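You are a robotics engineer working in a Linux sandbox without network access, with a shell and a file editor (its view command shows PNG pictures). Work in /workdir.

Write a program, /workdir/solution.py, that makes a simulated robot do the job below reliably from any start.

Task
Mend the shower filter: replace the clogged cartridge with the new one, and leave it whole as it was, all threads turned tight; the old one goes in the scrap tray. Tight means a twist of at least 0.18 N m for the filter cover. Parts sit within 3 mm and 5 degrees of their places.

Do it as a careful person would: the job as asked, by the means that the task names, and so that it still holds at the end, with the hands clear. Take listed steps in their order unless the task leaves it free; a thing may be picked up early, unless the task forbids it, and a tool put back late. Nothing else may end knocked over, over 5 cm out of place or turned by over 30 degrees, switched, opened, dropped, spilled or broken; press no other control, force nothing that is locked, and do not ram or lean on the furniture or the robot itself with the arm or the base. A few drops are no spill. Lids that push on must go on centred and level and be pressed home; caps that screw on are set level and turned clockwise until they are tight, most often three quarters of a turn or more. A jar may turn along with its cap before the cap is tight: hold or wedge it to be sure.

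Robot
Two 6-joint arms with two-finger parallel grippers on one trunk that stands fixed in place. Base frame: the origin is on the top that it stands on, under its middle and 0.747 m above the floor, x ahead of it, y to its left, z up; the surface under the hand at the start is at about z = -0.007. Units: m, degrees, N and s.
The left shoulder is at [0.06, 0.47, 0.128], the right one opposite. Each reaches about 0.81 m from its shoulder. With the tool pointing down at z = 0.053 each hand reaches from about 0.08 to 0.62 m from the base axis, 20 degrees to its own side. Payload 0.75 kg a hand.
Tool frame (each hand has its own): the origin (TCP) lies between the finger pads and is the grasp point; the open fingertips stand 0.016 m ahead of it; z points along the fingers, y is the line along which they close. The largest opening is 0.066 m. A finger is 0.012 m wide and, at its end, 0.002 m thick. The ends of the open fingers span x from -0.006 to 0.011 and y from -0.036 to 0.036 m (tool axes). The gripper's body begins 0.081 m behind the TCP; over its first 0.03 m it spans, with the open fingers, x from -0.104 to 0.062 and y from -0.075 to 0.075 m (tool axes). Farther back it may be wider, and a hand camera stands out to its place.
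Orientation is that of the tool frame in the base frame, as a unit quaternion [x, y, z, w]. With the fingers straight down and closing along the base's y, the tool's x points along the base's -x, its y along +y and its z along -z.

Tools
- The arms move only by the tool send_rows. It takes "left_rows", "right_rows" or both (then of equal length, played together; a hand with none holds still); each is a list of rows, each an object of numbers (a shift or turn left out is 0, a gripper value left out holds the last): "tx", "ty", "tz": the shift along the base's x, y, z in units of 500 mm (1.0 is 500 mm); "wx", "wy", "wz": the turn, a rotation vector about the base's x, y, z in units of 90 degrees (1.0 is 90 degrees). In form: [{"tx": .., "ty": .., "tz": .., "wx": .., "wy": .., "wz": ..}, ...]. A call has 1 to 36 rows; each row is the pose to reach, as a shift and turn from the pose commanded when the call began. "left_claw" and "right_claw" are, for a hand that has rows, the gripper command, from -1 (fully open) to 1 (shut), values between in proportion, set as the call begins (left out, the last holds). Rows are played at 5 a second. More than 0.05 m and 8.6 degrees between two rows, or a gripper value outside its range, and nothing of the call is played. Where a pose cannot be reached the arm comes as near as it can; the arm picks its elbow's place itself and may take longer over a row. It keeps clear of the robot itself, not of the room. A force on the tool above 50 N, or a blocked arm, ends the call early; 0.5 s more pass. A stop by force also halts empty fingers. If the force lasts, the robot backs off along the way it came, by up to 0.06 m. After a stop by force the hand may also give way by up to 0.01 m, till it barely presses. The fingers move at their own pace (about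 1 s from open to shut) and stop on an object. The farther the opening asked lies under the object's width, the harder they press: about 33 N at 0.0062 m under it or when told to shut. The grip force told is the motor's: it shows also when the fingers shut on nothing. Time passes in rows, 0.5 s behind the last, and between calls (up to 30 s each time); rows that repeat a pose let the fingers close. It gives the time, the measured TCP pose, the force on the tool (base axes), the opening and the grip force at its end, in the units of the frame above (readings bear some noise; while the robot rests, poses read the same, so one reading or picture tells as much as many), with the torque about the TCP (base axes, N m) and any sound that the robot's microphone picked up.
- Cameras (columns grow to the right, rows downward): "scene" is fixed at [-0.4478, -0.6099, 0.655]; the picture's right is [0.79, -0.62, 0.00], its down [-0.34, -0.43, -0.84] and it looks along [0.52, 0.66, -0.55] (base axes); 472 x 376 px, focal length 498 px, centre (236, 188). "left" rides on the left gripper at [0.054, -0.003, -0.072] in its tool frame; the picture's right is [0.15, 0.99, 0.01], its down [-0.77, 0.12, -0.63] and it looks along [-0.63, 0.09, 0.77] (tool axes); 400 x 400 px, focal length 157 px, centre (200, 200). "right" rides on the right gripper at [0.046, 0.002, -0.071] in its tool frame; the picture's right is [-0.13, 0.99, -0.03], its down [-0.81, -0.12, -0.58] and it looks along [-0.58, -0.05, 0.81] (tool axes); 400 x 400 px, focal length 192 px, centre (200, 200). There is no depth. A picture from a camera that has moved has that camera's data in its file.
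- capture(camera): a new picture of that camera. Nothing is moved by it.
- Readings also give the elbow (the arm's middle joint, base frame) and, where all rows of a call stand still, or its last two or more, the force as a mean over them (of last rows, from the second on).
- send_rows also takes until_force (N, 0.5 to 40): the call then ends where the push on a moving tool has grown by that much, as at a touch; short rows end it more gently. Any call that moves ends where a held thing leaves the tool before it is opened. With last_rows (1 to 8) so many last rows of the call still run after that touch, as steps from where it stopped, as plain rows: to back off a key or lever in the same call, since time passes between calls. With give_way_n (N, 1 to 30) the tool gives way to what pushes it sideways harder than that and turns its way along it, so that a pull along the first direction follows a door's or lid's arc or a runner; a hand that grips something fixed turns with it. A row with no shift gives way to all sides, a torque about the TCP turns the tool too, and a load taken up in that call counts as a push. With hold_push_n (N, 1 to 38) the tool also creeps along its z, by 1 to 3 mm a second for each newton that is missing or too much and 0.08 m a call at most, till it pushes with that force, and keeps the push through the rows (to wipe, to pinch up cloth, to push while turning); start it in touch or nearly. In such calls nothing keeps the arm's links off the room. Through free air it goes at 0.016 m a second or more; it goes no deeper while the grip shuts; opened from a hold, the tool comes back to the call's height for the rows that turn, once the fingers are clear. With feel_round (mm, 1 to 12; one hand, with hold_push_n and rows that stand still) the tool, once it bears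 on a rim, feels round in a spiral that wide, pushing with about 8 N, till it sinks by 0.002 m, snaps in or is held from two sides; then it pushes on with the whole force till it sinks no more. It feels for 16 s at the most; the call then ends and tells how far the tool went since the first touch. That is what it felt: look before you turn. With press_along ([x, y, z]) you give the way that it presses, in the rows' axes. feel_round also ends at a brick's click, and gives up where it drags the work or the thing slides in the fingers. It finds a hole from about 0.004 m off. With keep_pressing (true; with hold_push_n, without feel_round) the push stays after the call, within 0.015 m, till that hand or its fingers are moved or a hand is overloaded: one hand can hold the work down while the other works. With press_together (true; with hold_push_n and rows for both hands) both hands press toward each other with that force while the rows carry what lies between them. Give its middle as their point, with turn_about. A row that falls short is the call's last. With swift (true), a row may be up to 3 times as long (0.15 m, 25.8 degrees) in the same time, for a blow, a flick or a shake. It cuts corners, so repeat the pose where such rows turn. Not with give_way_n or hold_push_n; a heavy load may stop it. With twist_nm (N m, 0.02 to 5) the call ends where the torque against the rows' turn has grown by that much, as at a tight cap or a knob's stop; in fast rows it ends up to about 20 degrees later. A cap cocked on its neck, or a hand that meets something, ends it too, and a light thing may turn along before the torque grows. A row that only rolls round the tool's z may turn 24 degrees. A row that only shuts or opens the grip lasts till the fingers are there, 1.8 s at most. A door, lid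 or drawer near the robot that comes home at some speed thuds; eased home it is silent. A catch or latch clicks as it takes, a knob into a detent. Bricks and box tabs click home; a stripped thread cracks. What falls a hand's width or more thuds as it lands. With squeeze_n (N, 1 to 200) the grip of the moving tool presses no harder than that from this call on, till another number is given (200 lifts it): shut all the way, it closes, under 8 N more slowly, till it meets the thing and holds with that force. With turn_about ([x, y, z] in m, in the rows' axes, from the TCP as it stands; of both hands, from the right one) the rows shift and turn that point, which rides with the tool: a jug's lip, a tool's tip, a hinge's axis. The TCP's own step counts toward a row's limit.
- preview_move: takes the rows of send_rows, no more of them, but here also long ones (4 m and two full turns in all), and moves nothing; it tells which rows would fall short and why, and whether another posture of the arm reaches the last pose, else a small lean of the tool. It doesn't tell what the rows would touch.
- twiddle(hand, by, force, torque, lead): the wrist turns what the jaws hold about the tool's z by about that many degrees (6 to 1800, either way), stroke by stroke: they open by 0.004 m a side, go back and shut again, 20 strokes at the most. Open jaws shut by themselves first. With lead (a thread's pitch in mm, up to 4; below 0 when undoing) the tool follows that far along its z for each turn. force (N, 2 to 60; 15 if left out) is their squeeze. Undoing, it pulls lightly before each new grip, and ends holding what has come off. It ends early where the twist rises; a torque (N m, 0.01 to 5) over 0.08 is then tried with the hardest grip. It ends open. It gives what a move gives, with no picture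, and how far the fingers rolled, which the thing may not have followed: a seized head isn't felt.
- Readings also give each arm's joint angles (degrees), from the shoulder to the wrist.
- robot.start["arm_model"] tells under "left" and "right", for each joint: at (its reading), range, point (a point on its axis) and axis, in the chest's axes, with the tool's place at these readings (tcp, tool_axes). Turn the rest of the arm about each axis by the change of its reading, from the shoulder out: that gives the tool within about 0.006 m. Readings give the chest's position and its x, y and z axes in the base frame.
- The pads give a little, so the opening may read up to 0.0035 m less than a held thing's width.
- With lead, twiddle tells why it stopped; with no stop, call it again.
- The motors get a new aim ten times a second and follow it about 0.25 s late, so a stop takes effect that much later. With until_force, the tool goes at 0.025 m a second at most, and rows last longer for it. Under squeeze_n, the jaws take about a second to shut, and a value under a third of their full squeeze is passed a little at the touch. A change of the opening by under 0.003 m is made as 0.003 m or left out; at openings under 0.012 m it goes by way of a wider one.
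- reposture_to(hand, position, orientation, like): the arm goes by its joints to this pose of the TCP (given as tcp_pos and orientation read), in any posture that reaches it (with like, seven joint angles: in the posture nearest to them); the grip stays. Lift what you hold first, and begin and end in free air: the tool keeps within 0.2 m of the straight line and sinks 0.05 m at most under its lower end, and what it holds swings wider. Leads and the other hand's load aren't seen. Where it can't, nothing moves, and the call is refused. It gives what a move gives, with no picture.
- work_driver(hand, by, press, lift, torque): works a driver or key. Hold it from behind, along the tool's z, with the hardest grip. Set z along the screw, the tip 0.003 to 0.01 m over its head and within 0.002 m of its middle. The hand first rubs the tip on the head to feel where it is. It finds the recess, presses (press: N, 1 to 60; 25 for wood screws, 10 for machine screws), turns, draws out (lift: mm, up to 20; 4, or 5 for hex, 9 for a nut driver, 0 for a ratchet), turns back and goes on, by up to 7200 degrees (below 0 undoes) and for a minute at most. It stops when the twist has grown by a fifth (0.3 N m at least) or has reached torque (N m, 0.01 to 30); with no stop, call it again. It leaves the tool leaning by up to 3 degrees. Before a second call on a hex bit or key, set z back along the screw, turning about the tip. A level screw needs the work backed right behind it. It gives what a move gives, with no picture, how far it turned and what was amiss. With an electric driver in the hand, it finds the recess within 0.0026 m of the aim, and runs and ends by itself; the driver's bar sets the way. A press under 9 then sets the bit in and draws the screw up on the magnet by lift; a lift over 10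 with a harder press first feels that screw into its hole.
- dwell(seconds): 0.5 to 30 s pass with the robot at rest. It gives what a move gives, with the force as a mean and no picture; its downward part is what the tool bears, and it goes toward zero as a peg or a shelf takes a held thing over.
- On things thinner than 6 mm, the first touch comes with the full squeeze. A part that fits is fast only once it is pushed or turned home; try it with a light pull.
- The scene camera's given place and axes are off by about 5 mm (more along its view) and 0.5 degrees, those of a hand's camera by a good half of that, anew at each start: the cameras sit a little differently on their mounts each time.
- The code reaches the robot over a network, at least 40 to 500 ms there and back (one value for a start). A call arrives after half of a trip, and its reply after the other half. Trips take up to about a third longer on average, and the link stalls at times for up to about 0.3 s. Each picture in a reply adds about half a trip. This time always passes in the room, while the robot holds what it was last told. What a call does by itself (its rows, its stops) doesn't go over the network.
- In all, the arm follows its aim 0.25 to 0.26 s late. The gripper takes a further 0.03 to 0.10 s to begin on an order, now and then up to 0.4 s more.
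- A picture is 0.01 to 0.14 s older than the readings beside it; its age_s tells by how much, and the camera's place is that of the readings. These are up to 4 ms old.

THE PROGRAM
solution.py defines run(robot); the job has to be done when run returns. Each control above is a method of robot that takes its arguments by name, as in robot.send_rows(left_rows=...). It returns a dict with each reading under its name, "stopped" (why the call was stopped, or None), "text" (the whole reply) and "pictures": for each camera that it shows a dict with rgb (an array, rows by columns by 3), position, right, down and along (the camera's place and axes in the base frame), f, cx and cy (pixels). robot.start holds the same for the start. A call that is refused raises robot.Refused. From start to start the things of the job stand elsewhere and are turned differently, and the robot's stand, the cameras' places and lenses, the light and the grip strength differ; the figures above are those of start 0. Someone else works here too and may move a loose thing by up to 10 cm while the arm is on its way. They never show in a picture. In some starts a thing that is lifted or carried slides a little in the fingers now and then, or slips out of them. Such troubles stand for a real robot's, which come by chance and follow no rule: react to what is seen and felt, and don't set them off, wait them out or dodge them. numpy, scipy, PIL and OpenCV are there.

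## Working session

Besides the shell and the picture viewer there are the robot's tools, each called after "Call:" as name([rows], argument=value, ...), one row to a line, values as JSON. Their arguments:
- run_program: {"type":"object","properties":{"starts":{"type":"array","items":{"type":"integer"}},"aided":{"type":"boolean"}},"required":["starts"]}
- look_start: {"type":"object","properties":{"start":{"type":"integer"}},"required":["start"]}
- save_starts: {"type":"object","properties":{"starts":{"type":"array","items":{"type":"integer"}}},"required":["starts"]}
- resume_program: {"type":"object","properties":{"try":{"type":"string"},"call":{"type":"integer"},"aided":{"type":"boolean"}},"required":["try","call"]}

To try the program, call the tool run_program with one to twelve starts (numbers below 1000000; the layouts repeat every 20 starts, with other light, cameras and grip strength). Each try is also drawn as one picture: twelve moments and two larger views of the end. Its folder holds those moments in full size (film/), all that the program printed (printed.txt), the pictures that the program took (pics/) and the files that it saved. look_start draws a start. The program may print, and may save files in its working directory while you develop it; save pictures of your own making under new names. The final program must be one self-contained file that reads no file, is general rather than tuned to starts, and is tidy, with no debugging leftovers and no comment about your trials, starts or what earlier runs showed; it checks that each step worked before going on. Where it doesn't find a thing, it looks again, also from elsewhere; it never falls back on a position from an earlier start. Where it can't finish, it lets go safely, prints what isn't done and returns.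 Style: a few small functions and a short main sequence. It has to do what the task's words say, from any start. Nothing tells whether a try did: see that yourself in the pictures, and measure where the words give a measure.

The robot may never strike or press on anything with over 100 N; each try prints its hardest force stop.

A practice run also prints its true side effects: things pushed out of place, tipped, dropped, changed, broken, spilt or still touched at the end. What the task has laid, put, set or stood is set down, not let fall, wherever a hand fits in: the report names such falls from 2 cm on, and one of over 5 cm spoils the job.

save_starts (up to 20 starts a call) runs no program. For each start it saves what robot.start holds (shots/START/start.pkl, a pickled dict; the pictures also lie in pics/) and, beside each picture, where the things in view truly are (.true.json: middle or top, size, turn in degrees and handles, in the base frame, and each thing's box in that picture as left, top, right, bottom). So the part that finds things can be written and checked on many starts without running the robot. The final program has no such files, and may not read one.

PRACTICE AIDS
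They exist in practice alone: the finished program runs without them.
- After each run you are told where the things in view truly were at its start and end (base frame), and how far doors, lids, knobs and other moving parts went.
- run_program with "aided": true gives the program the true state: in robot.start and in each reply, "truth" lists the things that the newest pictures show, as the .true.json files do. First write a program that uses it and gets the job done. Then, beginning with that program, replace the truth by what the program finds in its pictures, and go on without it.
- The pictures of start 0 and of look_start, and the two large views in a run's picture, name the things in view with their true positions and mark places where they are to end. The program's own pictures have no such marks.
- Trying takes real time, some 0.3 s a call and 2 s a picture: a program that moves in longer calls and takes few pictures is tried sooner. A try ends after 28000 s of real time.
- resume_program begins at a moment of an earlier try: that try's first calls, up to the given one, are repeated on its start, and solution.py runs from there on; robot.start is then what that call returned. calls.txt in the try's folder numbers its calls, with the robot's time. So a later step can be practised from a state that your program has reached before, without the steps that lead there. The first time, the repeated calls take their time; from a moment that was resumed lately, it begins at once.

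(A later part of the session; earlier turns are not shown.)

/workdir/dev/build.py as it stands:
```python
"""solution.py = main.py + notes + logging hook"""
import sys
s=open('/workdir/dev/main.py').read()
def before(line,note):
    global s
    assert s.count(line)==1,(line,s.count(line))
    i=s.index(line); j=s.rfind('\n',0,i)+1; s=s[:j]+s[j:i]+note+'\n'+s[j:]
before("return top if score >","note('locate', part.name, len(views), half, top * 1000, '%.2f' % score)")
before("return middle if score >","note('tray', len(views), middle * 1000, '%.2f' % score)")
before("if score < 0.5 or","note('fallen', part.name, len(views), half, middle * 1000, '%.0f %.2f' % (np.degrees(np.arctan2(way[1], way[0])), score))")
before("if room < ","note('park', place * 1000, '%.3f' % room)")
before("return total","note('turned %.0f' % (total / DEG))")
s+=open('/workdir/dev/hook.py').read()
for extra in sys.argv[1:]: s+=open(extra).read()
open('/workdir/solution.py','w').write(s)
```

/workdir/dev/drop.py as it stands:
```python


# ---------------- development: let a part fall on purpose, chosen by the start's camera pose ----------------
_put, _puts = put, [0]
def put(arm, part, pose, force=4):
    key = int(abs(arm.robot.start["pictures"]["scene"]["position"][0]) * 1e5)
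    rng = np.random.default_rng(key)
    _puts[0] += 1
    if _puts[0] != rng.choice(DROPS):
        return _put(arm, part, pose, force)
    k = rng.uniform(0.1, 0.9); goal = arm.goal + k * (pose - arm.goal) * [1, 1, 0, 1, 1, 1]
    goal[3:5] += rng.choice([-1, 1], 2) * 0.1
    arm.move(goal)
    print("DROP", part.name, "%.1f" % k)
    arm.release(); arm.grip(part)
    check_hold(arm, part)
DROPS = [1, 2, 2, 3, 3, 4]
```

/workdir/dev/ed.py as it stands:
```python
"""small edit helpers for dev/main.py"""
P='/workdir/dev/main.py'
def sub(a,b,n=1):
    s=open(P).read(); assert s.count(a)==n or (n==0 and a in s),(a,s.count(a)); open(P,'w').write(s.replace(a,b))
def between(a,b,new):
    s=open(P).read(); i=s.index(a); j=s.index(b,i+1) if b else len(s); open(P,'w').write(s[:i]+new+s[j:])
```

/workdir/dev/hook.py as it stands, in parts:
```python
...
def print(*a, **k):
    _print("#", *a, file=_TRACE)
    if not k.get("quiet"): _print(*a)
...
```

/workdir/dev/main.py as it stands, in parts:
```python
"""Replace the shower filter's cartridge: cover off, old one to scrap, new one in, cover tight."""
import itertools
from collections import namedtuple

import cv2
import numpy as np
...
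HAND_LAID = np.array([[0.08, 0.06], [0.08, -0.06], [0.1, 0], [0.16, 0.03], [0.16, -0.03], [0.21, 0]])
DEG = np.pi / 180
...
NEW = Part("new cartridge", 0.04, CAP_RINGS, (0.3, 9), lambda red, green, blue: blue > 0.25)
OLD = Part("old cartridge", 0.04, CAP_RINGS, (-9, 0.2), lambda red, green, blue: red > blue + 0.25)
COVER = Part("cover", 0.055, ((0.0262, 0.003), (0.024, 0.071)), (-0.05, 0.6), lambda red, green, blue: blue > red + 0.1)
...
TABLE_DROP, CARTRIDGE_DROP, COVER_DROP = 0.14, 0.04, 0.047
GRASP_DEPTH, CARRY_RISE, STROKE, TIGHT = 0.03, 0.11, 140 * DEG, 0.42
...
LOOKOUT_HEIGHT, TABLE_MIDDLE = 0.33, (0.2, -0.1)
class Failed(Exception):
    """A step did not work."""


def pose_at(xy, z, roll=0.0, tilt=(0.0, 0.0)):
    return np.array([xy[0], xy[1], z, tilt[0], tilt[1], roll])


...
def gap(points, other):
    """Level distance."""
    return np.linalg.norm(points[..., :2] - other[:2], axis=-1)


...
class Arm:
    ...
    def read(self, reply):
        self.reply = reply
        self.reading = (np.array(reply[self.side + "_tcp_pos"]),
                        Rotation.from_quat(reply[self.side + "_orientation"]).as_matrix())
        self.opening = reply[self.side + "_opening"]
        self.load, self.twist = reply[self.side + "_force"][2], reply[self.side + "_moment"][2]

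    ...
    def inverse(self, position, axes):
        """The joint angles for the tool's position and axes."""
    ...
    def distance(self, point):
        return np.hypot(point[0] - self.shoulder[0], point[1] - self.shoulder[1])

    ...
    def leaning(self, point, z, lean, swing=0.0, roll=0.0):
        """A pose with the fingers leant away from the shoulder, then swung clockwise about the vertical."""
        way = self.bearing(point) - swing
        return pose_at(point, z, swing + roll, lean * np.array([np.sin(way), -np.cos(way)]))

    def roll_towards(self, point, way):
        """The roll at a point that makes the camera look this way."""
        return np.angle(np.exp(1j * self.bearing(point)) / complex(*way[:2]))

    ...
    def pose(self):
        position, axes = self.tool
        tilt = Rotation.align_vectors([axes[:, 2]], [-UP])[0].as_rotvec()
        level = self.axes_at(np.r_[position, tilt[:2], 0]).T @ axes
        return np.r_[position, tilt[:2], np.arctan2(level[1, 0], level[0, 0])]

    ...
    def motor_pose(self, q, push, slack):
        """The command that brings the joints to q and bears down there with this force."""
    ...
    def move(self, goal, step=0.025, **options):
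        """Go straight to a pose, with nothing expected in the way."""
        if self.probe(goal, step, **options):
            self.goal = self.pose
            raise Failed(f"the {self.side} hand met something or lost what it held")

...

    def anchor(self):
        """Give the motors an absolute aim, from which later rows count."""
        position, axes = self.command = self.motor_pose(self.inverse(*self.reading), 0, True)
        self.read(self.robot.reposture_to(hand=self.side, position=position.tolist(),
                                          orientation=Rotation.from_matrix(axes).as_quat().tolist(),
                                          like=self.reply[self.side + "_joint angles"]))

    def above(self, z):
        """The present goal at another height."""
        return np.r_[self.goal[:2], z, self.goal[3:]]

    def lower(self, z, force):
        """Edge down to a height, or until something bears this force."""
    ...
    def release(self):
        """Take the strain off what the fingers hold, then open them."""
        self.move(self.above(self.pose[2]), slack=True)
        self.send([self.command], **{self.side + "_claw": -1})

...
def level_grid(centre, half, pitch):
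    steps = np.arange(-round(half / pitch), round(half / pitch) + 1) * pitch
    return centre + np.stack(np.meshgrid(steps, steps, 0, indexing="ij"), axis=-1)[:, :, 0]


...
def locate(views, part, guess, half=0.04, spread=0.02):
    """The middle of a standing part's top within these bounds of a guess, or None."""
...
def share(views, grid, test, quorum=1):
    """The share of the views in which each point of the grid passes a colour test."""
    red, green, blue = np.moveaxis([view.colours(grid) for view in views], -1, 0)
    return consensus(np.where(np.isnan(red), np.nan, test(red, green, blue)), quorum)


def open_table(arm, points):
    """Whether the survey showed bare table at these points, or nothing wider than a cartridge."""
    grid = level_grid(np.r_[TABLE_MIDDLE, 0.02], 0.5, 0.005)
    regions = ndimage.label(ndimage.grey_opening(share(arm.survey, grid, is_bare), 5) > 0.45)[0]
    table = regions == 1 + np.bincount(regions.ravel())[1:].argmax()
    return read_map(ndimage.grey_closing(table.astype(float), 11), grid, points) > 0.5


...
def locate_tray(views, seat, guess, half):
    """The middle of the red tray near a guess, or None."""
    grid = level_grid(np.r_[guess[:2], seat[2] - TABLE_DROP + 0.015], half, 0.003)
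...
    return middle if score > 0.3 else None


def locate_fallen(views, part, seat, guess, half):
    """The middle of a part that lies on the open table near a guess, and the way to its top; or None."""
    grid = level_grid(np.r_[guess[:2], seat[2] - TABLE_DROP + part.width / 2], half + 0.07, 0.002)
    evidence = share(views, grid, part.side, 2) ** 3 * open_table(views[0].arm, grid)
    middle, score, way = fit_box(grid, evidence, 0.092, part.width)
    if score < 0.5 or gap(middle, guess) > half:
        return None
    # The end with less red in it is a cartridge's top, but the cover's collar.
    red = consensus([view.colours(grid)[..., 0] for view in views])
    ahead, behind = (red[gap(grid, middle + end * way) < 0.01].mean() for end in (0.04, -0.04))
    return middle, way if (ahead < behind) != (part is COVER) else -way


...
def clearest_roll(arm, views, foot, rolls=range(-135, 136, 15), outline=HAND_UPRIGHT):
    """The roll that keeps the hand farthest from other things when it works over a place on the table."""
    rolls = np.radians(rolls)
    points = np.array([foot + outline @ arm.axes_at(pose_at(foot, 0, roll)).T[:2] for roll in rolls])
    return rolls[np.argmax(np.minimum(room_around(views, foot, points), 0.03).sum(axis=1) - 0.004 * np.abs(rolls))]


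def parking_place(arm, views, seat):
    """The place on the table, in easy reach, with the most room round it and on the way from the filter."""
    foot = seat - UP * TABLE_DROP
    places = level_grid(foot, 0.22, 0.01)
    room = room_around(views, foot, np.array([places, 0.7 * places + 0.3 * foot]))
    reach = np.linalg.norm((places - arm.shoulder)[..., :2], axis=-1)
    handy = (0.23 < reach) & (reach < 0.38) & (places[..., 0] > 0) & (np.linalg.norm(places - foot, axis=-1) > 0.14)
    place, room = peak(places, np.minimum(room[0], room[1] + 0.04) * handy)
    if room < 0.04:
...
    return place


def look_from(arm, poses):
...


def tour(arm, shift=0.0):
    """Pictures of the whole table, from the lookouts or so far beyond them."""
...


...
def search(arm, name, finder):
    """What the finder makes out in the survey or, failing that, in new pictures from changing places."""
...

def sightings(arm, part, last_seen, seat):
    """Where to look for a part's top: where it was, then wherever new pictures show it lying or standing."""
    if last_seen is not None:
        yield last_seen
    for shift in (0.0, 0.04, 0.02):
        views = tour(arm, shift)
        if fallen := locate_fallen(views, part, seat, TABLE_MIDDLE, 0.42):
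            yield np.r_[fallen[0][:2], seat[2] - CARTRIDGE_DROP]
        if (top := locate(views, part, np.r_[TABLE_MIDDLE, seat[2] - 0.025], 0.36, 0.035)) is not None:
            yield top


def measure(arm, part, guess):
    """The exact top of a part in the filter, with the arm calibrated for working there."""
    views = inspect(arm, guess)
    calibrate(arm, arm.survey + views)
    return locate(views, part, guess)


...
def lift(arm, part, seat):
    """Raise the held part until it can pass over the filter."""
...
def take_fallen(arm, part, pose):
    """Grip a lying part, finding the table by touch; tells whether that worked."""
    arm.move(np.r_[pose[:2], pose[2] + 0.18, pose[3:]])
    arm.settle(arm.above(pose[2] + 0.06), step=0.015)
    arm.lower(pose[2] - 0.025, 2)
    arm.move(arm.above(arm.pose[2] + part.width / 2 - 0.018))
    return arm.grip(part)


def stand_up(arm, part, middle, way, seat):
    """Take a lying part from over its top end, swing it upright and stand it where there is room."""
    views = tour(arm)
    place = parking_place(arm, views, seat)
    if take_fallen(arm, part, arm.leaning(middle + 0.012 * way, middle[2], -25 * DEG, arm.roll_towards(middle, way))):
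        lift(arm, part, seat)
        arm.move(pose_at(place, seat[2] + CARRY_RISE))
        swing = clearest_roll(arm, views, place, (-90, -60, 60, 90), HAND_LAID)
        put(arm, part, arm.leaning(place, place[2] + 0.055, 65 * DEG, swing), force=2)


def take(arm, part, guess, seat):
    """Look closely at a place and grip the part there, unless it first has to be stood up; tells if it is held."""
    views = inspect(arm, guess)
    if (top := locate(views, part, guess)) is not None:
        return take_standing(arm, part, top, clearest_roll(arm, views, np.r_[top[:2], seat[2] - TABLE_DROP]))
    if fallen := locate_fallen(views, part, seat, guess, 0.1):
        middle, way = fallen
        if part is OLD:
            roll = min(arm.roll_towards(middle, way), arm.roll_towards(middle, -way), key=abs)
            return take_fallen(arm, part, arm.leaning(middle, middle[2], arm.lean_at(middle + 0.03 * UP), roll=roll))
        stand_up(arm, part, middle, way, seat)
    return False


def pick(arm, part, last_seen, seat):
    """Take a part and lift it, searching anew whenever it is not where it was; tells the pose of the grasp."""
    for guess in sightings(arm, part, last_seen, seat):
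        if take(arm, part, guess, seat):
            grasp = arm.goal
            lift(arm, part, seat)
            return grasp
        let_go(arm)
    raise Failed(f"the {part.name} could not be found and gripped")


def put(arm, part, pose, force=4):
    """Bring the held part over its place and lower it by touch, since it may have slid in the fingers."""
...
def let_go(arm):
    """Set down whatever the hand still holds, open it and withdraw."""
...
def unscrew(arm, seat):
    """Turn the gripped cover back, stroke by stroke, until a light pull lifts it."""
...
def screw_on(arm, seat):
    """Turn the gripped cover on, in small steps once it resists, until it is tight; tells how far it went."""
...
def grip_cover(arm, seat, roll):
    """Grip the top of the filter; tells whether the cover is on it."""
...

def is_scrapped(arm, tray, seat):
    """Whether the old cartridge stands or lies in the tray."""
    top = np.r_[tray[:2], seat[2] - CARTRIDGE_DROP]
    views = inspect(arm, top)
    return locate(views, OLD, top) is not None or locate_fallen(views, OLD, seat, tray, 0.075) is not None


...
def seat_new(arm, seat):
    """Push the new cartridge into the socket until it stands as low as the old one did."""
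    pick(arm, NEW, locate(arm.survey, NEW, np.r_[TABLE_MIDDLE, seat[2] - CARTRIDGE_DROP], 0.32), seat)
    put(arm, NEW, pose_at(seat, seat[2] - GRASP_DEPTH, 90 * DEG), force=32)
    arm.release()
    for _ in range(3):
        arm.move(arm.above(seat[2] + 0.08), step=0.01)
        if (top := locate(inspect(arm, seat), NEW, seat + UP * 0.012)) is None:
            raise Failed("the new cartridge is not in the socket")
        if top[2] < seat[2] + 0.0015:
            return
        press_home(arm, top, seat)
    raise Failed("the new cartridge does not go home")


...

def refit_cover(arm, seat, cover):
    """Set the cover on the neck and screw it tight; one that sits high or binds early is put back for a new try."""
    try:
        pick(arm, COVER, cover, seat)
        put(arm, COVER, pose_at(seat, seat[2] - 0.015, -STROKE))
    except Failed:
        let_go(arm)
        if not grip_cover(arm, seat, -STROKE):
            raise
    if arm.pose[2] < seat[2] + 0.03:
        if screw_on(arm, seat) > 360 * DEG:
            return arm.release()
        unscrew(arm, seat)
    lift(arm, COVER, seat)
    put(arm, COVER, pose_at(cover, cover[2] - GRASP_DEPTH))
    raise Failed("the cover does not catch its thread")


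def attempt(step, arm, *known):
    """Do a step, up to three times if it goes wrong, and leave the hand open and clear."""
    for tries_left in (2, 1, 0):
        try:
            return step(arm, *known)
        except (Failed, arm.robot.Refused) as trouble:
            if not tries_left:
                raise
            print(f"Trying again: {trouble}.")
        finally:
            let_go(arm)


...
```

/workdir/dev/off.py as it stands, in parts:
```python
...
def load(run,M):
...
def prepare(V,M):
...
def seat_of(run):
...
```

```bash
cd /workdir && cat > tmp/e.py <<'E'
import sys; sys.path.insert(0,'dev')
from ed import *
sub("if score < 0.5 or","if score < 0.35 or")
sub("import itertools\nfrom collections import namedtuple\n","import itertools\nfrom collections import namedtuple\nfrom contextlib import suppress\n")
sub('''    """A step did not work."""
''','''    """A step did not work."""


class Missing(Failed):
    """A part could not be found and gripped anywhere."""
''')
between("    def anchor(","    def above(",'''    def anchor(self):
        """Give the motors an absolute aim, from which later rows count."""
        self.command = self.reading
        position, axes = self.motor_pose(self.inverse(*self.reading), 0, True)
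        with suppress(self.robot.Refused):
            self.read(self.robot.reposture_to(hand=self.side, position=position.tolist(),
                                              orientation=Rotation.from_matrix(axes).as_quat().tolist(),
                                              like=self.reply[self.side + "_joint angles"]))
            self.command = position, axes

''')
sub("(0.23 < reach)","(0.27 < reach)")
between("def sightings(","def measure(",'''def sightings(arm, part, seat):
    """Wherever new pictures from changing places show a part on the table, lying or standing."""
    middle = np.r_[TABLE_MIDDLE, seat[2] - CARTRIDGE_DROP]
    for shift in (0.0, 0.04, 0.02):
        views = tour(arm, shift)
        if fallen := locate_fallen(views, part, seat, middle, 0.42):
            yield np.r_[fallen[0][:2], middle[2]]
        if (top := locate(views, part, middle, 0.4)) is not None and open_table(arm, top):
            yield top


''')
sub("    return locate(views, part, guess)\n","    return locate(views, part, guess, 0.08)\n")
sub("    if (top := locate(views, part, guess)) is not None:\n        return take_standing","    if (top := locate(views, part, guess, 0.08)) is not None:\n        return take_standing")
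sub("locate_fallen(views, part, seat, guess, 0.1)","locate_fallen(views, part, seat, guess, 0.06)")
between("def pick(","        if take(arm",'''def pick(arm, part, last_seen, seat):
    """Take a part and lift it, searching anew whenever it is not where it was; tells the pose of the grasp."""
    for guess in itertools.chain([top for top in last_seen if top is not None], sightings(arm, part, seat)):
''')
sub('raise Failed(f"the {part.name} could not be found and gripped")','raise Missing(f"the {part.name} could not be found and gripped")')
between("def stand_up(","def take(",'''def turn_over(arm, part, views, seat):
    """Lift the gripped part, swing the hand onto its side and set the part down where there is room."""
    place = parking_place(arm, views, seat)
    lift(arm, part, seat)
    arm.move(pose_at(place, seat[2] + CARRY_RISE))
    swing = clearest_roll(arm, views, place, (-90, -60, 60, 90), HAND_LAID)
    put(arm, part, arm.leaning(place, place[2] + 0.055, 65 * DEG, swing))


def stand_up(arm, part, middle, way, seat):
    """Take a lying part from over its top end and stand it on the table."""
    views = tour(arm)
    if take_fallen(arm, part, arm.leaning(middle + 0.012 * way, middle[2], -25 * DEG, arm.roll_towards(middle, way))):
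        turn_over(arm, part, views, seat)


''')
sub("arm.lower(pose[2] - 0.025, 2)","arm.lower(pose[2] - 0.025, 4)")
between("def is_scrapped(","    put(arm, NEW",'''def put_in_tray(arm, grasp, tray, seat):
    """Set the old cartridge in the tray the way up that it was taken; tells where the tray is by then."""
    lean, high, low = np.linalg.norm(grasp[3:5]), seat[2] + CARRY_RISE, seat[2] - CARTRIDGE_DROP - GRASP_DEPTH
    as_taken = (lean, arm.inward * lean, grasp[5])
    views = look_from(arm, [arm.leaning(tray, high, 20 * DEG, side, -side) for side in (90 * DEG, -90 * DEG)])
    arm.move(arm.leaning(tray, high, *as_taken))
    if (tray := locate_tray(views, seat, tray, 0.2)) is None:
        raise Failed("the tray is not to be seen")
    put(arm, OLD, arm.leaning(tray, min(low, grasp[2]), *as_taken))
    arm.release()
    arm.move(arm.above(high), step=0.015)
    return tray


def scrap_old(arm, seat):
    """Pull the clogged cartridge and set it in the tray, where it must then hide some of the red floor."""
    tray = search(arm, "tray", lambda views: locate_tray(views, seat, seat + [0, 0.25, 0], 0.35))
    with suppress(Missing):
        grasp = pick(arm, OLD, [measure(arm, OLD, seat)], seat)
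        tray = put_in_tray(arm, grasp, tray, seat)
    views, floor = look_from(arm, [pose_at(tray, seat[2] + CARRY_RISE)]), level_grid(tray, 0.045, 0.003)
    if share(views, floor, is_red)[gap(floor, tray) < 0.045].mean() > 0.98:
        raise Failed("the old cartridge is not in the tray")


def seat_new(arm, seat):
    """Push the new cartridge into the socket until it stands as low as the old one did."""
    pick(arm, NEW, [locate(arm.survey, NEW, np.r_[TABLE_MIDDLE, seat[2] - CARTRIDGE_DROP], 0.32), seat], seat)
''')
between("def refit_cover(","def attempt(",'''def refit_cover(arm, seat, cover):
    """Set the cover on the neck, unless it has slipped onto it already, and screw it tight."""
    try:
        pick(arm, COVER, [cover], seat)
        put(arm, COVER, pose_at(seat, seat[2] - 0.015, -STROKE))
    except Failed:
        let_go(arm)
        if not grip_cover(arm, seat, -STROKE):
            raise
    if arm.pose[2] > seat[2] + 0.03:
        turn_over(arm, COVER, arm.survey, seat)
        raise Failed("the cover does not go over the cartridge this way up")
    if screw_on(arm, seat) < 360 * DEG:
        unscrew(arm, seat)
        lift(arm, COVER, seat)
        put(arm, COVER, pose_at(cover, cover[2] - GRASP_DEPTH))
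        raise Failed("the cover binds too early in its thread")
    arm.release()


''')
E
python3 tmp/e.py; sed -i 's/if score < 0.5 or/if score < 0.35 or/' dev/build.py; python3 dev/build.py dev/drop.py; cat > tmp/a.py <<'E'
import sys,time,itertools; sys.path.insert(0,'dev')
from off import *; import main as M
from main import *
pk=M.peak; F=[]
M.peak=lambda g,s:(F.append(pk(g,s)),F[-1])[1]
for r in sorted(glob.glob('runs/024_*')+glob.glob('runs/025_start3*')):
    r=r[5:]; V=load(r,M); prepare(V,M); seat=seat_of(r); a=V[12].arm
    p=M.parking_place(a,a.survey,seat); print(r[4:],p[:2]*1000,'%.3f r%.2f'%(F[-1][1],a.distance(p)),end='; ')
E
python3 tmp/a.py; grep "^3[67][0-9] .*lower" runs/027_start22/trace.txt | tail -2 | cut -c1-200
```

```text
start20 [ 289.  -274.5] 0.152 r0.30; start21 [ 249. -236.] 0.076 r0.30; start22 [ 297.5 -297.5] 0.124 r0.29; start23 [ 211. -244.] 0.067 r0.27; start24 [ 366.5 -259. ] 0.169 r0.37; start25 [ 128. -205.] 0.146 r0.27; start26 [   4. -197.] 0.155 r0.28; start27 [   7.  -204.5] 0.121 r0.27; start28 [ 301.5 -348.5] 0.118 r0.27; start29 [  21. -198.] 0.116 r0.27; start31 [ 398.5 -324. ] 0.125 r0.37; start32 [   3. -206.] 0.122 r0.27; start33 [ 205. -234.] 0.087 r0.28; start34 [  10. -198.] 0.140 r0.28; start35 [ 340.  -262.5] 0.156 r0.35; start36 [   9.  -142.5] 0.124 r0.33; start37 [   6. -201.] 0.098 r0.27; start38 [ 189.  -226.5] 0.042 r0.28; 372 613s r attempt/let_go/lower/probe at(297.5,-295.4,47.2 r0) err(0.5,1.1,3.0,0.4,-0.3,0.0) F(-1,-1,14) Mz0.09 op54.5
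373 614s r attempt/let_go/lower/probe at(297.5,-295.4,47.2 r0) err(0.5,1.1,3.0,0.4,-0.4,0.0) F(-3,-4,18) Mz0.16 op54.5Traceback (most recent call last):
  File "/workdir/tmp/a.py", line 8, in <module>
    p=M.parking_place(a,a.survey,seat); print(r[4:],p[:2]*1000,'%.3f r%.2f'%(F[-1][1],a.distance(p)),end='; ')
  File "/workdir/dev/main.py", line 457, in parking_place
    raise Failed("there is no room to put anything down")
main.Failed: there is no room to put anything down
```

```bash
cd /workdir && cat -n dev/main.py | sed -n 1,420p
```

```text
     1	"""Replace the shower filter's cartridge: cover off, old one to scrap, new one in, cover tight."""
     2	import itertools
     3	from collections import namedtuple
     4	from contextlib import suppress
     5	
     6	import cv2
     7	import numpy as np
     8	from scipy import ndimage
     9	from scipy.optimize import least_squares
    10	from scipy.spatial.transform import Rotation
    11	
    12	# The arms. A pose is (x, y, z, tilt about x, tilt about y, wrist roll), in m and rad.
    13	SHOULDERS = {"left": np.array([0.06, 0.47, 0.128]), "right": np.array([0.06, -0.47, 0.128])}
    14	UPPER_ARM, FOREARM, HAND, ELBOW_BEND, REACH = 0.30585, 0.3, 0.1997, 0.19595, 0.602
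    15	JOINT_RANGE = np.radians([[-170, -100, 16, -170, 8, -170], [170, 68, 172, 170, 124, 170]])
    16	# How far each joint trails its command when it turns back or on, and what a metre of reach adds.
    17	LAGS = np.radians([[-0.15, 0.25, -0.8, -0.18, -0.22, -0.2], [0.15, 0.25, -0.05, 0.18, 0.22, 0.2]])
    18	LAGS_PER_REACH = np.radians([[0, -4.5, 0, 0, 0, 0], [0, -1.1, 0, 0, 0, 0]])
    19	STIFFNESS = np.array([265, 227, 37])
    20	# Spread of the unknowns: six joint zeros, then the shift and turn of the hand's camera.
    21	ERROR_SPREAD = np.r_[np.radians([0.5, 0.7, 0.7, 3, 3, 4]), [0.003] * 3, np.radians([0.2] * 3)]
    22	# Points of the table that the hand covers, upright and laid on its side.
    23	HAND_UPRIGHT = np.array([[-0.11, 0], [-0.07, 0], [0, 0.06], [0, -0.06], [0.06, 0]])
    24	HAND_LAID = np.array([[0.08, 0.06], [0.08, -0.06], [0.1, 0], [0.16, 0.03], [0.16, -0.03], [0.21, 0]])
    25	DEG = np.pi / 180
    26	UP = np.array([0.0, 0.0, 1.0])
    27	
    28	# A part: its width, the circles that show on it (radius, depth under its top), how blue its top may be,
    29	# and a test for the colour of its side.
    30	Part = namedtuple("Part", "name width rings blueness side")
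    31	CAP_RINGS = ((0.0068, 0.0), (0.0202, 0.003))
    32	NEW = Part("new cartridge", 0.04, CAP_RINGS, (0.3, 9), lambda red, green, blue: blue > 0.25)
    33	OLD = Part("old cartridge", 0.04, CAP_RINGS, (-9, 0.2), lambda red, green, blue: red > blue + 0.25)
    34	COVER = Part("cover", 0.055, ((0.0262, 0.003), (0.024, 0.071)), (-0.05, 0.6), lambda red, green, blue: blue > red + 0.1)
    35	FILTER = Part("filter", 0.055, CAP_RINGS + ((0.0262, -0.003),), (-9, 0.3), None)
    36	# The seat is the top of a seated cartridge. These lie so far under it, roughly:
    37	TABLE_DROP, CARTRIDGE_DROP, COVER_DROP = 0.14, 0.04, 0.047
    38	GRASP_DEPTH, CARRY_RISE, STROKE, TIGHT = 0.03, 0.11, 140 * DEG, 0.42
    39	# Where a hand looks the table over from: distance from the shoulder, bearing inward, roll and lean.
    40	LOOKOUTS = ((0.2, 30, 0, 0), (0.37, 50, -40, 0), (0.38, 70, 45, 0), (0.42, 78, 0, 25), (0.3, 90, 80, 0),
    41	            (0.18, 95, 0, 0), (0.25, 80, 0, 30), (0.25, 50, 0, 30), (0.19, 60, 0, 0))
    42	LOOKOUT_HEIGHT, TABLE_MIDDLE = 0.33, (0.2, -0.1)
    43	
    44	
    45	class Failed(Exception):
    46	    """A step did not work."""
    47	
    48	
    49	class Missing(Failed):
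    50	    """A part could not be found and gripped anywhere."""
    51	
    52	
    53	def pose_at(xy, z, roll=0.0, tilt=(0.0, 0.0)):
    54	    return np.array([xy[0], xy[1], z, tilt[0], tilt[1], roll])
    55	
    56	
    57	def turned(rotvec):
    58	    return Rotation.from_rotvec(rotvec).as_matrix()
    59	
    60	
    61	def turn_between(first, second):
    62	    return Rotation.from_matrix(second @ first.T).as_rotvec()
    63	
    64	
    65	def gap(points, other):
    66	    """Level distance."""
    67	    return np.linalg.norm(points[..., :2] - other[:2], axis=-1)
    68	
    69	
    70	def unit(vectors):
    71	    return vectors / np.linalg.norm(vectors, axis=-1, keepdims=True)
    72	
    73	
    74	class Arm:
    75	    """One arm, moved in true poses: it makes up for its joints' zeros and their friction."""
    76	
    77	    def __init__(self, robot, side):
    78	        self.robot, self.side, self.shoulder = robot, side, SHOULDERS[side]
    79	        self.inward, self.errors = -np.sign(self.shoulder[1]), np.zeros(12)
    80	        self.trims, self.sense = np.zeros((2, 6)), np.zeros(6, int)
    81	        self.read(robot.start)
    82	        self.command = self.reading
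    83	        self.goal = self.pose
    84	        self.survey, self.fingers, self.table_colour = [], None, None
    85	
    86	    def read(self, reply):
    87	        self.reply = reply
    88	        self.reading = (np.array(reply[self.side + "_tcp_pos"]),
    89	                        Rotation.from_quat(reply[self.side + "_orientation"]).as_matrix())
    90	        self.opening = reply[self.side + "_opening"]
    91	        self.load, self.twist = reply[self.side + "_force"][2], reply[self.side + "_moment"][2]
    92	
    93	    def forward(self, q):
    94	        """The tool's position and axes at these joint angles."""
    95	        angles = np.array([q[1] + ELBOW_BEND, q[1] + q[2]])
    96	        out, up = np.sin(angles) @ [UPPER_ARM, FOREARM], np.cos(angles) @ [UPPER_ARM, FOREARM]
    97	        axes = (Rotation.from_euler("ZY", [q[0], angles[1]]) * Rotation.from_euler("ZYZ", q[3:])).as_matrix()
    98	        return self.shoulder + [out * np.cos(q[0]), out * np.sin(q[0]), up] + HAND * axes[:, 2], axes
    99	
   100	    def inverse(self, position, axes):
   101	        """The joint angles for the tool's position and axes."""
   102	        wrist = position - HAND * axes[:, 2] - self.shoulder
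   103	        span = np.linalg.norm(wrist)
   104	        bend = np.arccos(np.clip((span**2 - UPPER_ARM**2 - FOREARM**2) / (2 * UPPER_ARM * FOREARM), -1, 1))
   105	        upper = np.arccos(wrist[2] / span) - np.arctan2(FOREARM * np.sin(bend), UPPER_ARM + FOREARM * np.cos(bend))
   106	        waist = np.arctan2(wrist[1], wrist[0])
   107	        hand = Rotation.from_euler("ZY", [waist, upper + bend]).inv() * Rotation.from_matrix(axes)
   108	        return np.r_[waist, upper - ELBOW_BEND, bend + ELBOW_BEND, hand.as_euler("ZYZ")]
   109	
   110	    def bearing(self, point):
   111	        return np.arctan2(point[1] - self.shoulder[1], point[0] - self.shoulder[0])
   112	
   113	    def distance(self, point):
   114	        return np.hypot(point[0] - self.shoulder[0], point[1] - self.shoulder[1])
   115	
   116	    def polar(self, distance, bearing):
   117	        return self.shoulder[:2] + distance * np.array([np.cos(bearing), np.sin(bearing)])
   118	
   119	    def leaning(self, point, z, lean, swing=0.0, roll=0.0):
   120	        """A pose with the fingers leant away from the shoulder, then swung clockwise about the vertical."""
   121	        way = self.bearing(point) - swing
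   122	        return pose_at(point, z, swing + roll, lean * np.array([np.sin(way), -np.cos(way)]))
   123	
   124	    def roll_towards(self, point, way):
   125	        """The roll at a point that makes the camera look this way."""
   126	        return np.angle(np.exp(1j * self.bearing(point)) / complex(*way[:2]))
   127	
   128	    def axes_at(self, pose):
   129	        return turned([*pose[3:5], 0]) @ turned(UP * (self.bearing(pose) - pose[5])) @ np.diag([-1, 1, -1])
   130	
   131	    def joints_at(self, pose):
   132	        return self.inverse(pose[:3], self.axes_at(pose)) - self.errors[:6]
   133	
   134	    def ceiling(self, pose):
   135	        """The greatest height at which the arm reaches this pose."""
   136	        back = -HAND * self.axes_at(pose)[:, 2]
   137	        return self.shoulder[2] - back[2] + np.sqrt(max(REACH**2 - self.distance(pose[:3] + back) ** 2, 0))
   138	
   139	    def lean_at(self, point):
   140	        """The least lean that leaves room to lift something from this point."""
   141	        leans = np.arange(0, 65, 5) * DEG
   142	        return next((lean for lean in leans if self.ceiling(self.leaning(point, 0, lean)) > point[2] + 0.09), leans[-1])
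   143	
   144	    def lookout(self, distance, bearing, roll, lean):
   145	        point = self.polar(distance, self.inward * bearing * DEG)
   146	        return self.leaning(point, LOOKOUT_HEIGHT, lean * DEG, roll=self.inward * roll * DEG)
   147	
   148	    @property
   149	    def tool(self):
   150	        """The tool's true position and axes."""
   151	        return self.forward(self.inverse(*self.reading) + self.errors[:6])
   152	
   153	    @property
   154	    def pose(self):
   155	        position, axes = self.tool
   156	        tilt = Rotation.align_vectors([axes[:, 2]], [-UP])[0].as_rotvec()
   157	        level = self.axes_at(np.r_[position, tilt[:2], 0]).T @ axes
   158	        return np.r_[position, tilt[:2], np.arctan2(level[1, 0], level[0, 0])]
   159	
   160	    def send(self, commands, **options):
   161	        """Play these motor poses as rows; tells why the call was stopped, if it was."""
   162	        rows = [np.r_[(position - self.command[0]) / 0.5, turn_between(self.command[1], axes) / (90 * DEG)]
   163	                for position, axes in commands]
   164	        rows = [dict(zip(("tx", "ty", "tz", "wx", "wy", "wz"), row.tolist())) for row in rows]
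   165	        self.read(self.robot.send_rows(**{self.side + "_rows": rows}, **options))
   166	        self.command, stopped = commands[-1], self.reply["stopped"]
   167	        if stopped or "out of reach" in self.reply["text"]:
   168	            self.anchor()
   169	        return stopped
   170	
   171	    def motor_pose(self, q, push, slack):
   172	        """The command that brings the joints to q and bears down there with this force."""
   173	        levers = np.cumsum([HAND * np.sin(q[1] + q[2] + q[4]), FOREARM * np.sin(q[1] + q[2]),
   174	                            UPPER_ARM * np.sin(q[1] + ELBOW_BEND)])[::-1]
   175	        lags = LAGS + LAGS_PER_REACH * (levers[0] - 0.8 * levers[2]) + self.trims
   176	        lead = lags.mean(axis=0) if slack else lags[self.sense, range(6)]
   177	        lead[[1, 2, 4]] += push * levers / STIFFNESS
   178	        return self.forward(np.clip(q + lead, *JOINT_RANGE))
   179	
   180	    def path_to(self, goal, step, turn, push, slack):
   181	        """Motor poses along the straight way."""
   182	        start, last = self.pose, self.inverse(*self.reading)
   183	        count = int(max(np.linalg.norm(goal[:3] - start[:3]) / step, np.linalg.norm(goal[3:] - start[3:]) / turn)) + 1
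   184	        path = [self.command]
   185	        for pose in np.linspace(start, goal, count + 1)[1:]:
   186	            q = self.joints_at(pose)
   187	            moving = np.abs(q - last) > 0.13 * DEG
   188	            self.sense, last = np.where(moving, q > last, self.sense), np.where(moving, q, last)
   189	            position, axes = self.motor_pose(q, push, slack)
   190	            from_position, from_axes = path[-1]
   191	            shift, swing = position - from_position, turn_between(from_axes, axes)
   192	            parts = int(max(np.linalg.norm(shift) / 0.048, np.linalg.norm(swing) / (8.3 * DEG))) + 1
   193	            path += [(from_position + shift * k, turned(swing * k) @ from_axes) for k in np.arange(1, parts + 1) / parts]
   194	        return path[1:]
   195	
   196	    def probe(self, goal, step=0.025, turn=7 * DEG, push=0, slack=False, **options):
   197	        """Go straight towards a pose; tells why the arm stopped short, if it did."""
   198	        if self.ceiling(goal) < min(goal[2], 0.15):
   199	            raise Failed(f"the {self.side} hand cannot reach that far")
   200	        self.goal = np.r_[goal[:2], min(goal[2], self.ceiling(goal)), goal[3:]]
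   201	        path = self.path_to(self.goal, step, turn, push, slack)
   202	        for first in range(0, len(path), 21):
   203	            if stopped := self.send(path[first:first + 21], **options):
   204	                return stopped
   205	        return None
   206	
   207	    def move(self, goal, step=0.025, **options):
   208	        """Go straight to a pose, with nothing expected in the way."""
   209	        if self.probe(goal, step, **options):
   210	            self.goal = self.pose
   211	            raise Failed(f"the {self.side} hand met something or lost what it held")
   212	
   213	    def settle(self, goal, step=0.025, tries=6):
   214	        """Go to a pose through free air, learning the joints' lag until the tool is there."""
   215	        for _ in range(tries):
   216	            self.move(goal, step)
   217	            short = self.joints_at(self.goal) - self.inverse(*self.reading)
   218	            self.trims[self.sense, range(6)] += 0.4 * np.clip(short, -0.5 * DEG, 0.5 * DEG)
   219	            miss = self.pose - self.goal
   220	            if np.linalg.norm(miss[:3] * [1, 1, 0.5]) < 0.001 and np.linalg.norm(miss[3:5]) < 0.5 * DEG:
   221	                return
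   222	
   223	    def anchor(self):
   224	        """Give the motors an absolute aim, from which later rows count."""
   225	        self.command = self.reading
   226	        position, axes = self.motor_pose(self.inverse(*self.reading), 0, True)
   227	        with suppress(self.robot.Refused):
   228	            self.read(self.robot.reposture_to(hand=self.side, position=position.tolist(),
   229	                                              orientation=Rotation.from_matrix(axes).as_quat().tolist(),
   230	                                              like=self.reply[self.side + "_joint angles"]))
   231	            self.command = position, axes
   232	
   233	    def above(self, z):
   234	        """The present goal at another height."""
   235	        return np.r_[self.goal[:2], z, self.goal[3:]]
   236	
   237	    def lower(self, z, force):
   238	        """Edge down to a height, or until something bears this force."""
   239	        push = 0
   240	        while self.pose[2] > z + 0.001:
   241	            before = self.pose[2]
   242	            stopped = self.probe(self.above(before - 0.003), push=push)
   243	            sunk, strained = before - self.pose[2], self.load > 40
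   244	            if stopped or sunk < 0.001 and (push >= force or strained):
   245	                return
   246	            push = np.clip(push + (-8 if strained else 4 if sunk < 0.002 else -4 if sunk > 0.005 else 0), 0, force)
   247	
   248	    def holds(self, part):
   249	        return abs(self.opening - part.width) < 0.007
   250	
   251	    def grip(self, part):
   252	        self.send([self.command], squeeze_n=30, **{self.side + "_claw": 1})
   253	        return self.holds(part)
   254	
   255	    def release(self):
   256	        """Take the strain off what the fingers hold, then open them."""
   257	        self.move(self.above(self.pose[2]), slack=True)
   258	        self.send([self.command], **{self.side + "_claw": -1})
   259	
   260	    def look(self):
   261	        return View(self, self.robot.capture(camera=self.side)["pictures"][self.side])
   262	
   263	
   264	class View:
   265	    """A picture from a hand's camera."""
   266	
   267	    def __init__(self, arm, picture):
   268	        position, axes = arm.reading
   269	        self.arm, self.joints = arm, arm.inverse(position, axes)
   270	        self.mount = (axes.T @ (picture["position"] - position),
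   271	                      axes.T @ np.column_stack([picture["right"], picture["down"], picture["along"]]))
   272	        self.rgb = np.asarray(picture["rgb"], np.uint8)
   273	        self.logs = np.log(self.rgb.astype(np.float32) + 8)
   274	        self.focal, self.centre = picture["f"], np.array([picture["cx"], picture["cy"]]) - 0.5
   275	
   276	    def camera(self, errors=None):
   277	        """The camera's true position and axes."""
   278	        errors = self.arm.errors if errors is None else errors
   279	        position, axes = self.arm.forward(self.joints + errors[:6])
   280	        return position + axes @ (self.mount[0] + errors[6:9]), axes @ turned(errors[9:]) @ self.mount[1]
   281	
   282	    def pixels(self, points):
   283	        position, axes = self.camera()
   284	        local = (points - position) @ axes
   285	        return self.centre + self.focal * local[..., :2] / np.maximum(local[..., 2:], 1e-3)
   286	
   287	    def colours(self, grid):
   288	        """Log colours, less the table's, where a grid of points shows; NaN off the picture and on the fingers."""
   289	        image = np.where(self.arm.fingers[..., None], np.nan, self.logs - self.arm.table_colour)
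   290	        patch = cv2.remap(image, self.pixels(grid).astype(np.float32), None, cv2.INTER_LINEAR, borderValue=[np.nan] * 3)
   291	        return cv2.GaussianBlur(patch, (5, 5), 1.1)
   292	
   293	    def landmarks(self):
   294	        """Rays (camera axes) and descriptors of the picture's distinct points."""
   295	        grey = cv2.resize(cv2.cvtColor(self.rgb, cv2.COLOR_RGB2GRAY), None, fx=2, fy=2, interpolation=cv2.INTER_CUBIC)
   296	        sift = cv2.SIFT_create(1500, contrastThreshold=0.02, sigma=1.8, enable_precise_upscale=True)
   297	        points, looks = sift.detectAndCompute(grey, None)
   298	        flat = (np.array([point.pt for point in points]) / 2 - 0.25 - self.centre) / self.focal
   299	        return unit(np.c_[flat, np.ones(len(flat))]), unit(np.sqrt(looks))
   300	
   301	
   302	def matched_rays(first, second):
   303	    """The rays of the landmarks that two pictures share, without those on the fingers."""
   304	    (rays, looks), (other_rays, other_looks) = first, second
   305	    gaps = np.sqrt(np.maximum(2 - 2 * looks @ other_looks.T, 0))
   306	    best, ranked = gaps.argmin(1), np.partition(gaps, 1, axis=1)
   307	    good = (ranked[:, 0] < 0.75 * ranked[:, 1]) & (gaps.argmin(0)[best] == np.arange(len(best)))
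   308	    good &= np.linalg.norm(rays - other_rays[best], axis=1) > 0.01
   309	    return rays[good], other_rays[best[good]]
   310	
   311	
   312	def calibrate(arm, views):
   313	    """Find the joint zeros and camera mount under which the rays to the same landmarks meet."""
   314	    marks = [view.landmarks() for view in views]
   315	    pairs = [(i, j, *matched_rays(marks[i], marks[j])) for i, j in itertools.combinations(range(len(views)), 2)]
   316	
   317	    def misses(errors):
   318	        cameras, found = [view.camera(errors) for view in views], []
   319	        for i, j, rays, other_rays in pairs:
   320	            line, other = cameras[i][0] - cameras[j][0], other_rays @ cameras[j][1].T
   321	            normal, other_normal = np.cross(line, rays @ cameras[i][1].T), np.cross(line, other)
   322	            found.append((normal * other).sum(1) / np.sqrt((normal**2 + other_normal**2).sum(1)))
   323	        return views[0].focal * np.concatenate(found)
   324	
   325	    for tolerance in (4, 2, 1, 0.5, 0.5, 0.4, 0.4):
   326	        weights = 1 / (1 + (misses(arm.errors) / tolerance) ** 2) / max(tolerance, 0.6)
   327	        arm.errors = least_squares(lambda errors: np.r_[weights * misses(errors), errors / ERROR_SPREAD],
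   328	                                   arm.errors, x_scale=ERROR_SPREAD, max_nfev=3).x
   329	
   330	
   331	def level_grid(centre, half, pitch):
   332	    steps = np.arange(-round(half / pitch), round(half / pitch) + 1) * pitch
   333	    return centre + np.stack(np.meshgrid(steps, steps, 0, indexing="ij"), axis=-1)[:, :, 0]
   334	
   335	
   336	def read_map(values, grid, points):
   337	    cells = (points - grid[0, 0])[..., :2] / gap(grid[1, 0], grid[0, 0])
   338	    return ndimage.map_coordinates(values, np.moveaxis(np.atleast_2d(cells), -1, 0), order=1)
   339	
   340	
   341	def peak(grid, score):
   342	    return grid[np.unravel_index(score.argmax(), score.shape)], score.max()
   343	
   344	
   345	def correlate(image, kernel):
   346	    return cv2.filter2D(image, -1, kernel, borderType=cv2.BORDER_CONSTANT)
   347	
   348	
   349	def consensus(maps, quorum=1):
   350	    """The mean over the views that see a cell, weakened where fewer than the quorum do."""
   351	    return np.nansum(maps, axis=0) / np.maximum(np.isfinite(maps).sum(axis=0), quorum)
   352	
   353	
   354	def ring_score(views, grid, radius, pitch):
   355	    """How well colour edges follow a level circle round each point of the grid (up to 1)."""
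   356	    edges = []
   357	    for view in views:
   358	        along_x, along_y = np.gradient(view.colours(grid), axis=(0, 1))
   359	        slopes = (along_x + 1j * along_y) ** 2
   360	        edges.append(slopes.sum(axis=2) * (np.abs(slopes).sum(axis=2) + (0.008 + 7 * pitch) ** 2) ** -1)
   361	    edge = consensus(edges, min(len(views) / 2, 3))
   362	    offsets = level_grid(0, 1.2 * radius + 3 * pitch, pitch) @ [1, 1j, 0]
   363	    ring = np.exp(-((np.abs(offsets) - radius) / (0.7 * pitch + 0.05 * radius)) ** 2)
   364	    kernel = ring / ring.sum() * np.exp(2j * np.angle(offsets))
   365	    return correlate(edge.real, kernel.real) + correlate(edge.imag, kernel.imag)
   366	
   367	
   368	def locate(views, part, guess, half=0.04, spread=0.02):
   369	    """The middle of a standing part's top within these bounds of a guess, or None."""
   370	    pitch, found = max(0.0005, half / 160), []
   371	    for rise in np.linspace(-spread, spread, 2 * round(spread / (4 * pitch - 0.001)) + 1):
   372	        grid = level_grid(guess + UP * rise, half, pitch)
   373	        score = np.mean([ring_score(views, grid - UP * depth, radius, pitch) for radius, depth in part.rings], axis=0)
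   374	        blueness = ndimage.gaussian_filter(consensus([view.colours(grid) @ [-1, 0, 1] for view in views]), 0.009 / pitch)
   375	        off_mast = np.linalg.norm(grid[..., :2], axis=-1) > 0.07
   376	        found.append(peak(grid, score * off_mast * (part.blueness[0] < blueness) * (blueness < part.blueness[1])))
   377	    top, score = max(found, key=lambda match: match[1])
   378	    return top if score > 0.35 else None
   379	
   380	
   381	def is_bare(red, green, blue):
   382	    return (np.ptp([red, green, blue], axis=0) < 0.14) & (-0.6 < green) & (green < 0.3)
   383	
   384	
   385	def is_red(red, green, blue):
   386	    return red - green > np.maximum(green - blue, 0.3)
   387	
   388	
   389	def share(views, grid, test, quorum=1):
   390	    """The share of the views in which each point of the grid passes a colour test."""
   391	    red, green, blue = np.moveaxis([view.colours(grid) for view in views], -1, 0)
   392	    return consensus(np.where(np.isnan(red), np.nan, test(red, green, blue)), quorum)
   393	
   394	
   395	def open_table(arm, points):
   396	    """Whether the survey showed bare table at these points, or nothing wider than a cartridge."""
   397	    grid = level_grid(np.r_[TABLE_MIDDLE, 0.02], 0.5, 0.005)
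   398	    regions = ndimage.label(ndimage.grey_opening(share(arm.survey, grid, is_bare), 5) > 0.45)[0]
   399	    table = regions == 1 + np.bincount(regions.ravel())[1:].argmax()
   400	    return read_map(ndimage.grey_closing(table.astype(float), 11), grid, points) > 0.5
   401	
   402	
   403	def fit_box(grid, evidence, length, width):
   404	    """The middle, score and long direction of the level box whose evidence most exceeds its border's."""
   405	    cells, fits = level_grid(0, 0.8 * length, gap(grid[1, 0], grid[0, 0])), []
   406	    for yaw in np.arange(0, 180, 5) * DEG:
   407	        axes = turned(UP * yaw)
   408	        beyond = np.max(np.abs(cells @ axes[:, :2]) - [length / 2, width / 2], axis=-1)
   409	        inside, border = beyond < 0, np.abs(beyond - 0.008) < 0.008
   410	        fits.append((*peak(grid, correlate(evidence, inside / inside.sum() - border / border.sum())), axes[:, 0]))
   411	    return max(fits, key=lambda fit: fit[1])
   412	
   413	
   414	def locate_tray(views, seat, guess, half):
   415	    """The middle of the red tray near a guess, or None."""
   416	    grid = level_grid(np.r_[guess[:2], seat[2] - TABLE_DROP + 0.015], half, 0.003)
   417	    middle, score, _ = fit_box(grid, share(views, grid, is_red) * (gap(grid, seat) > 0.09), 0.166, 0.136)
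   418	    return middle if score > 0.3 else None
   419	
   420	
```

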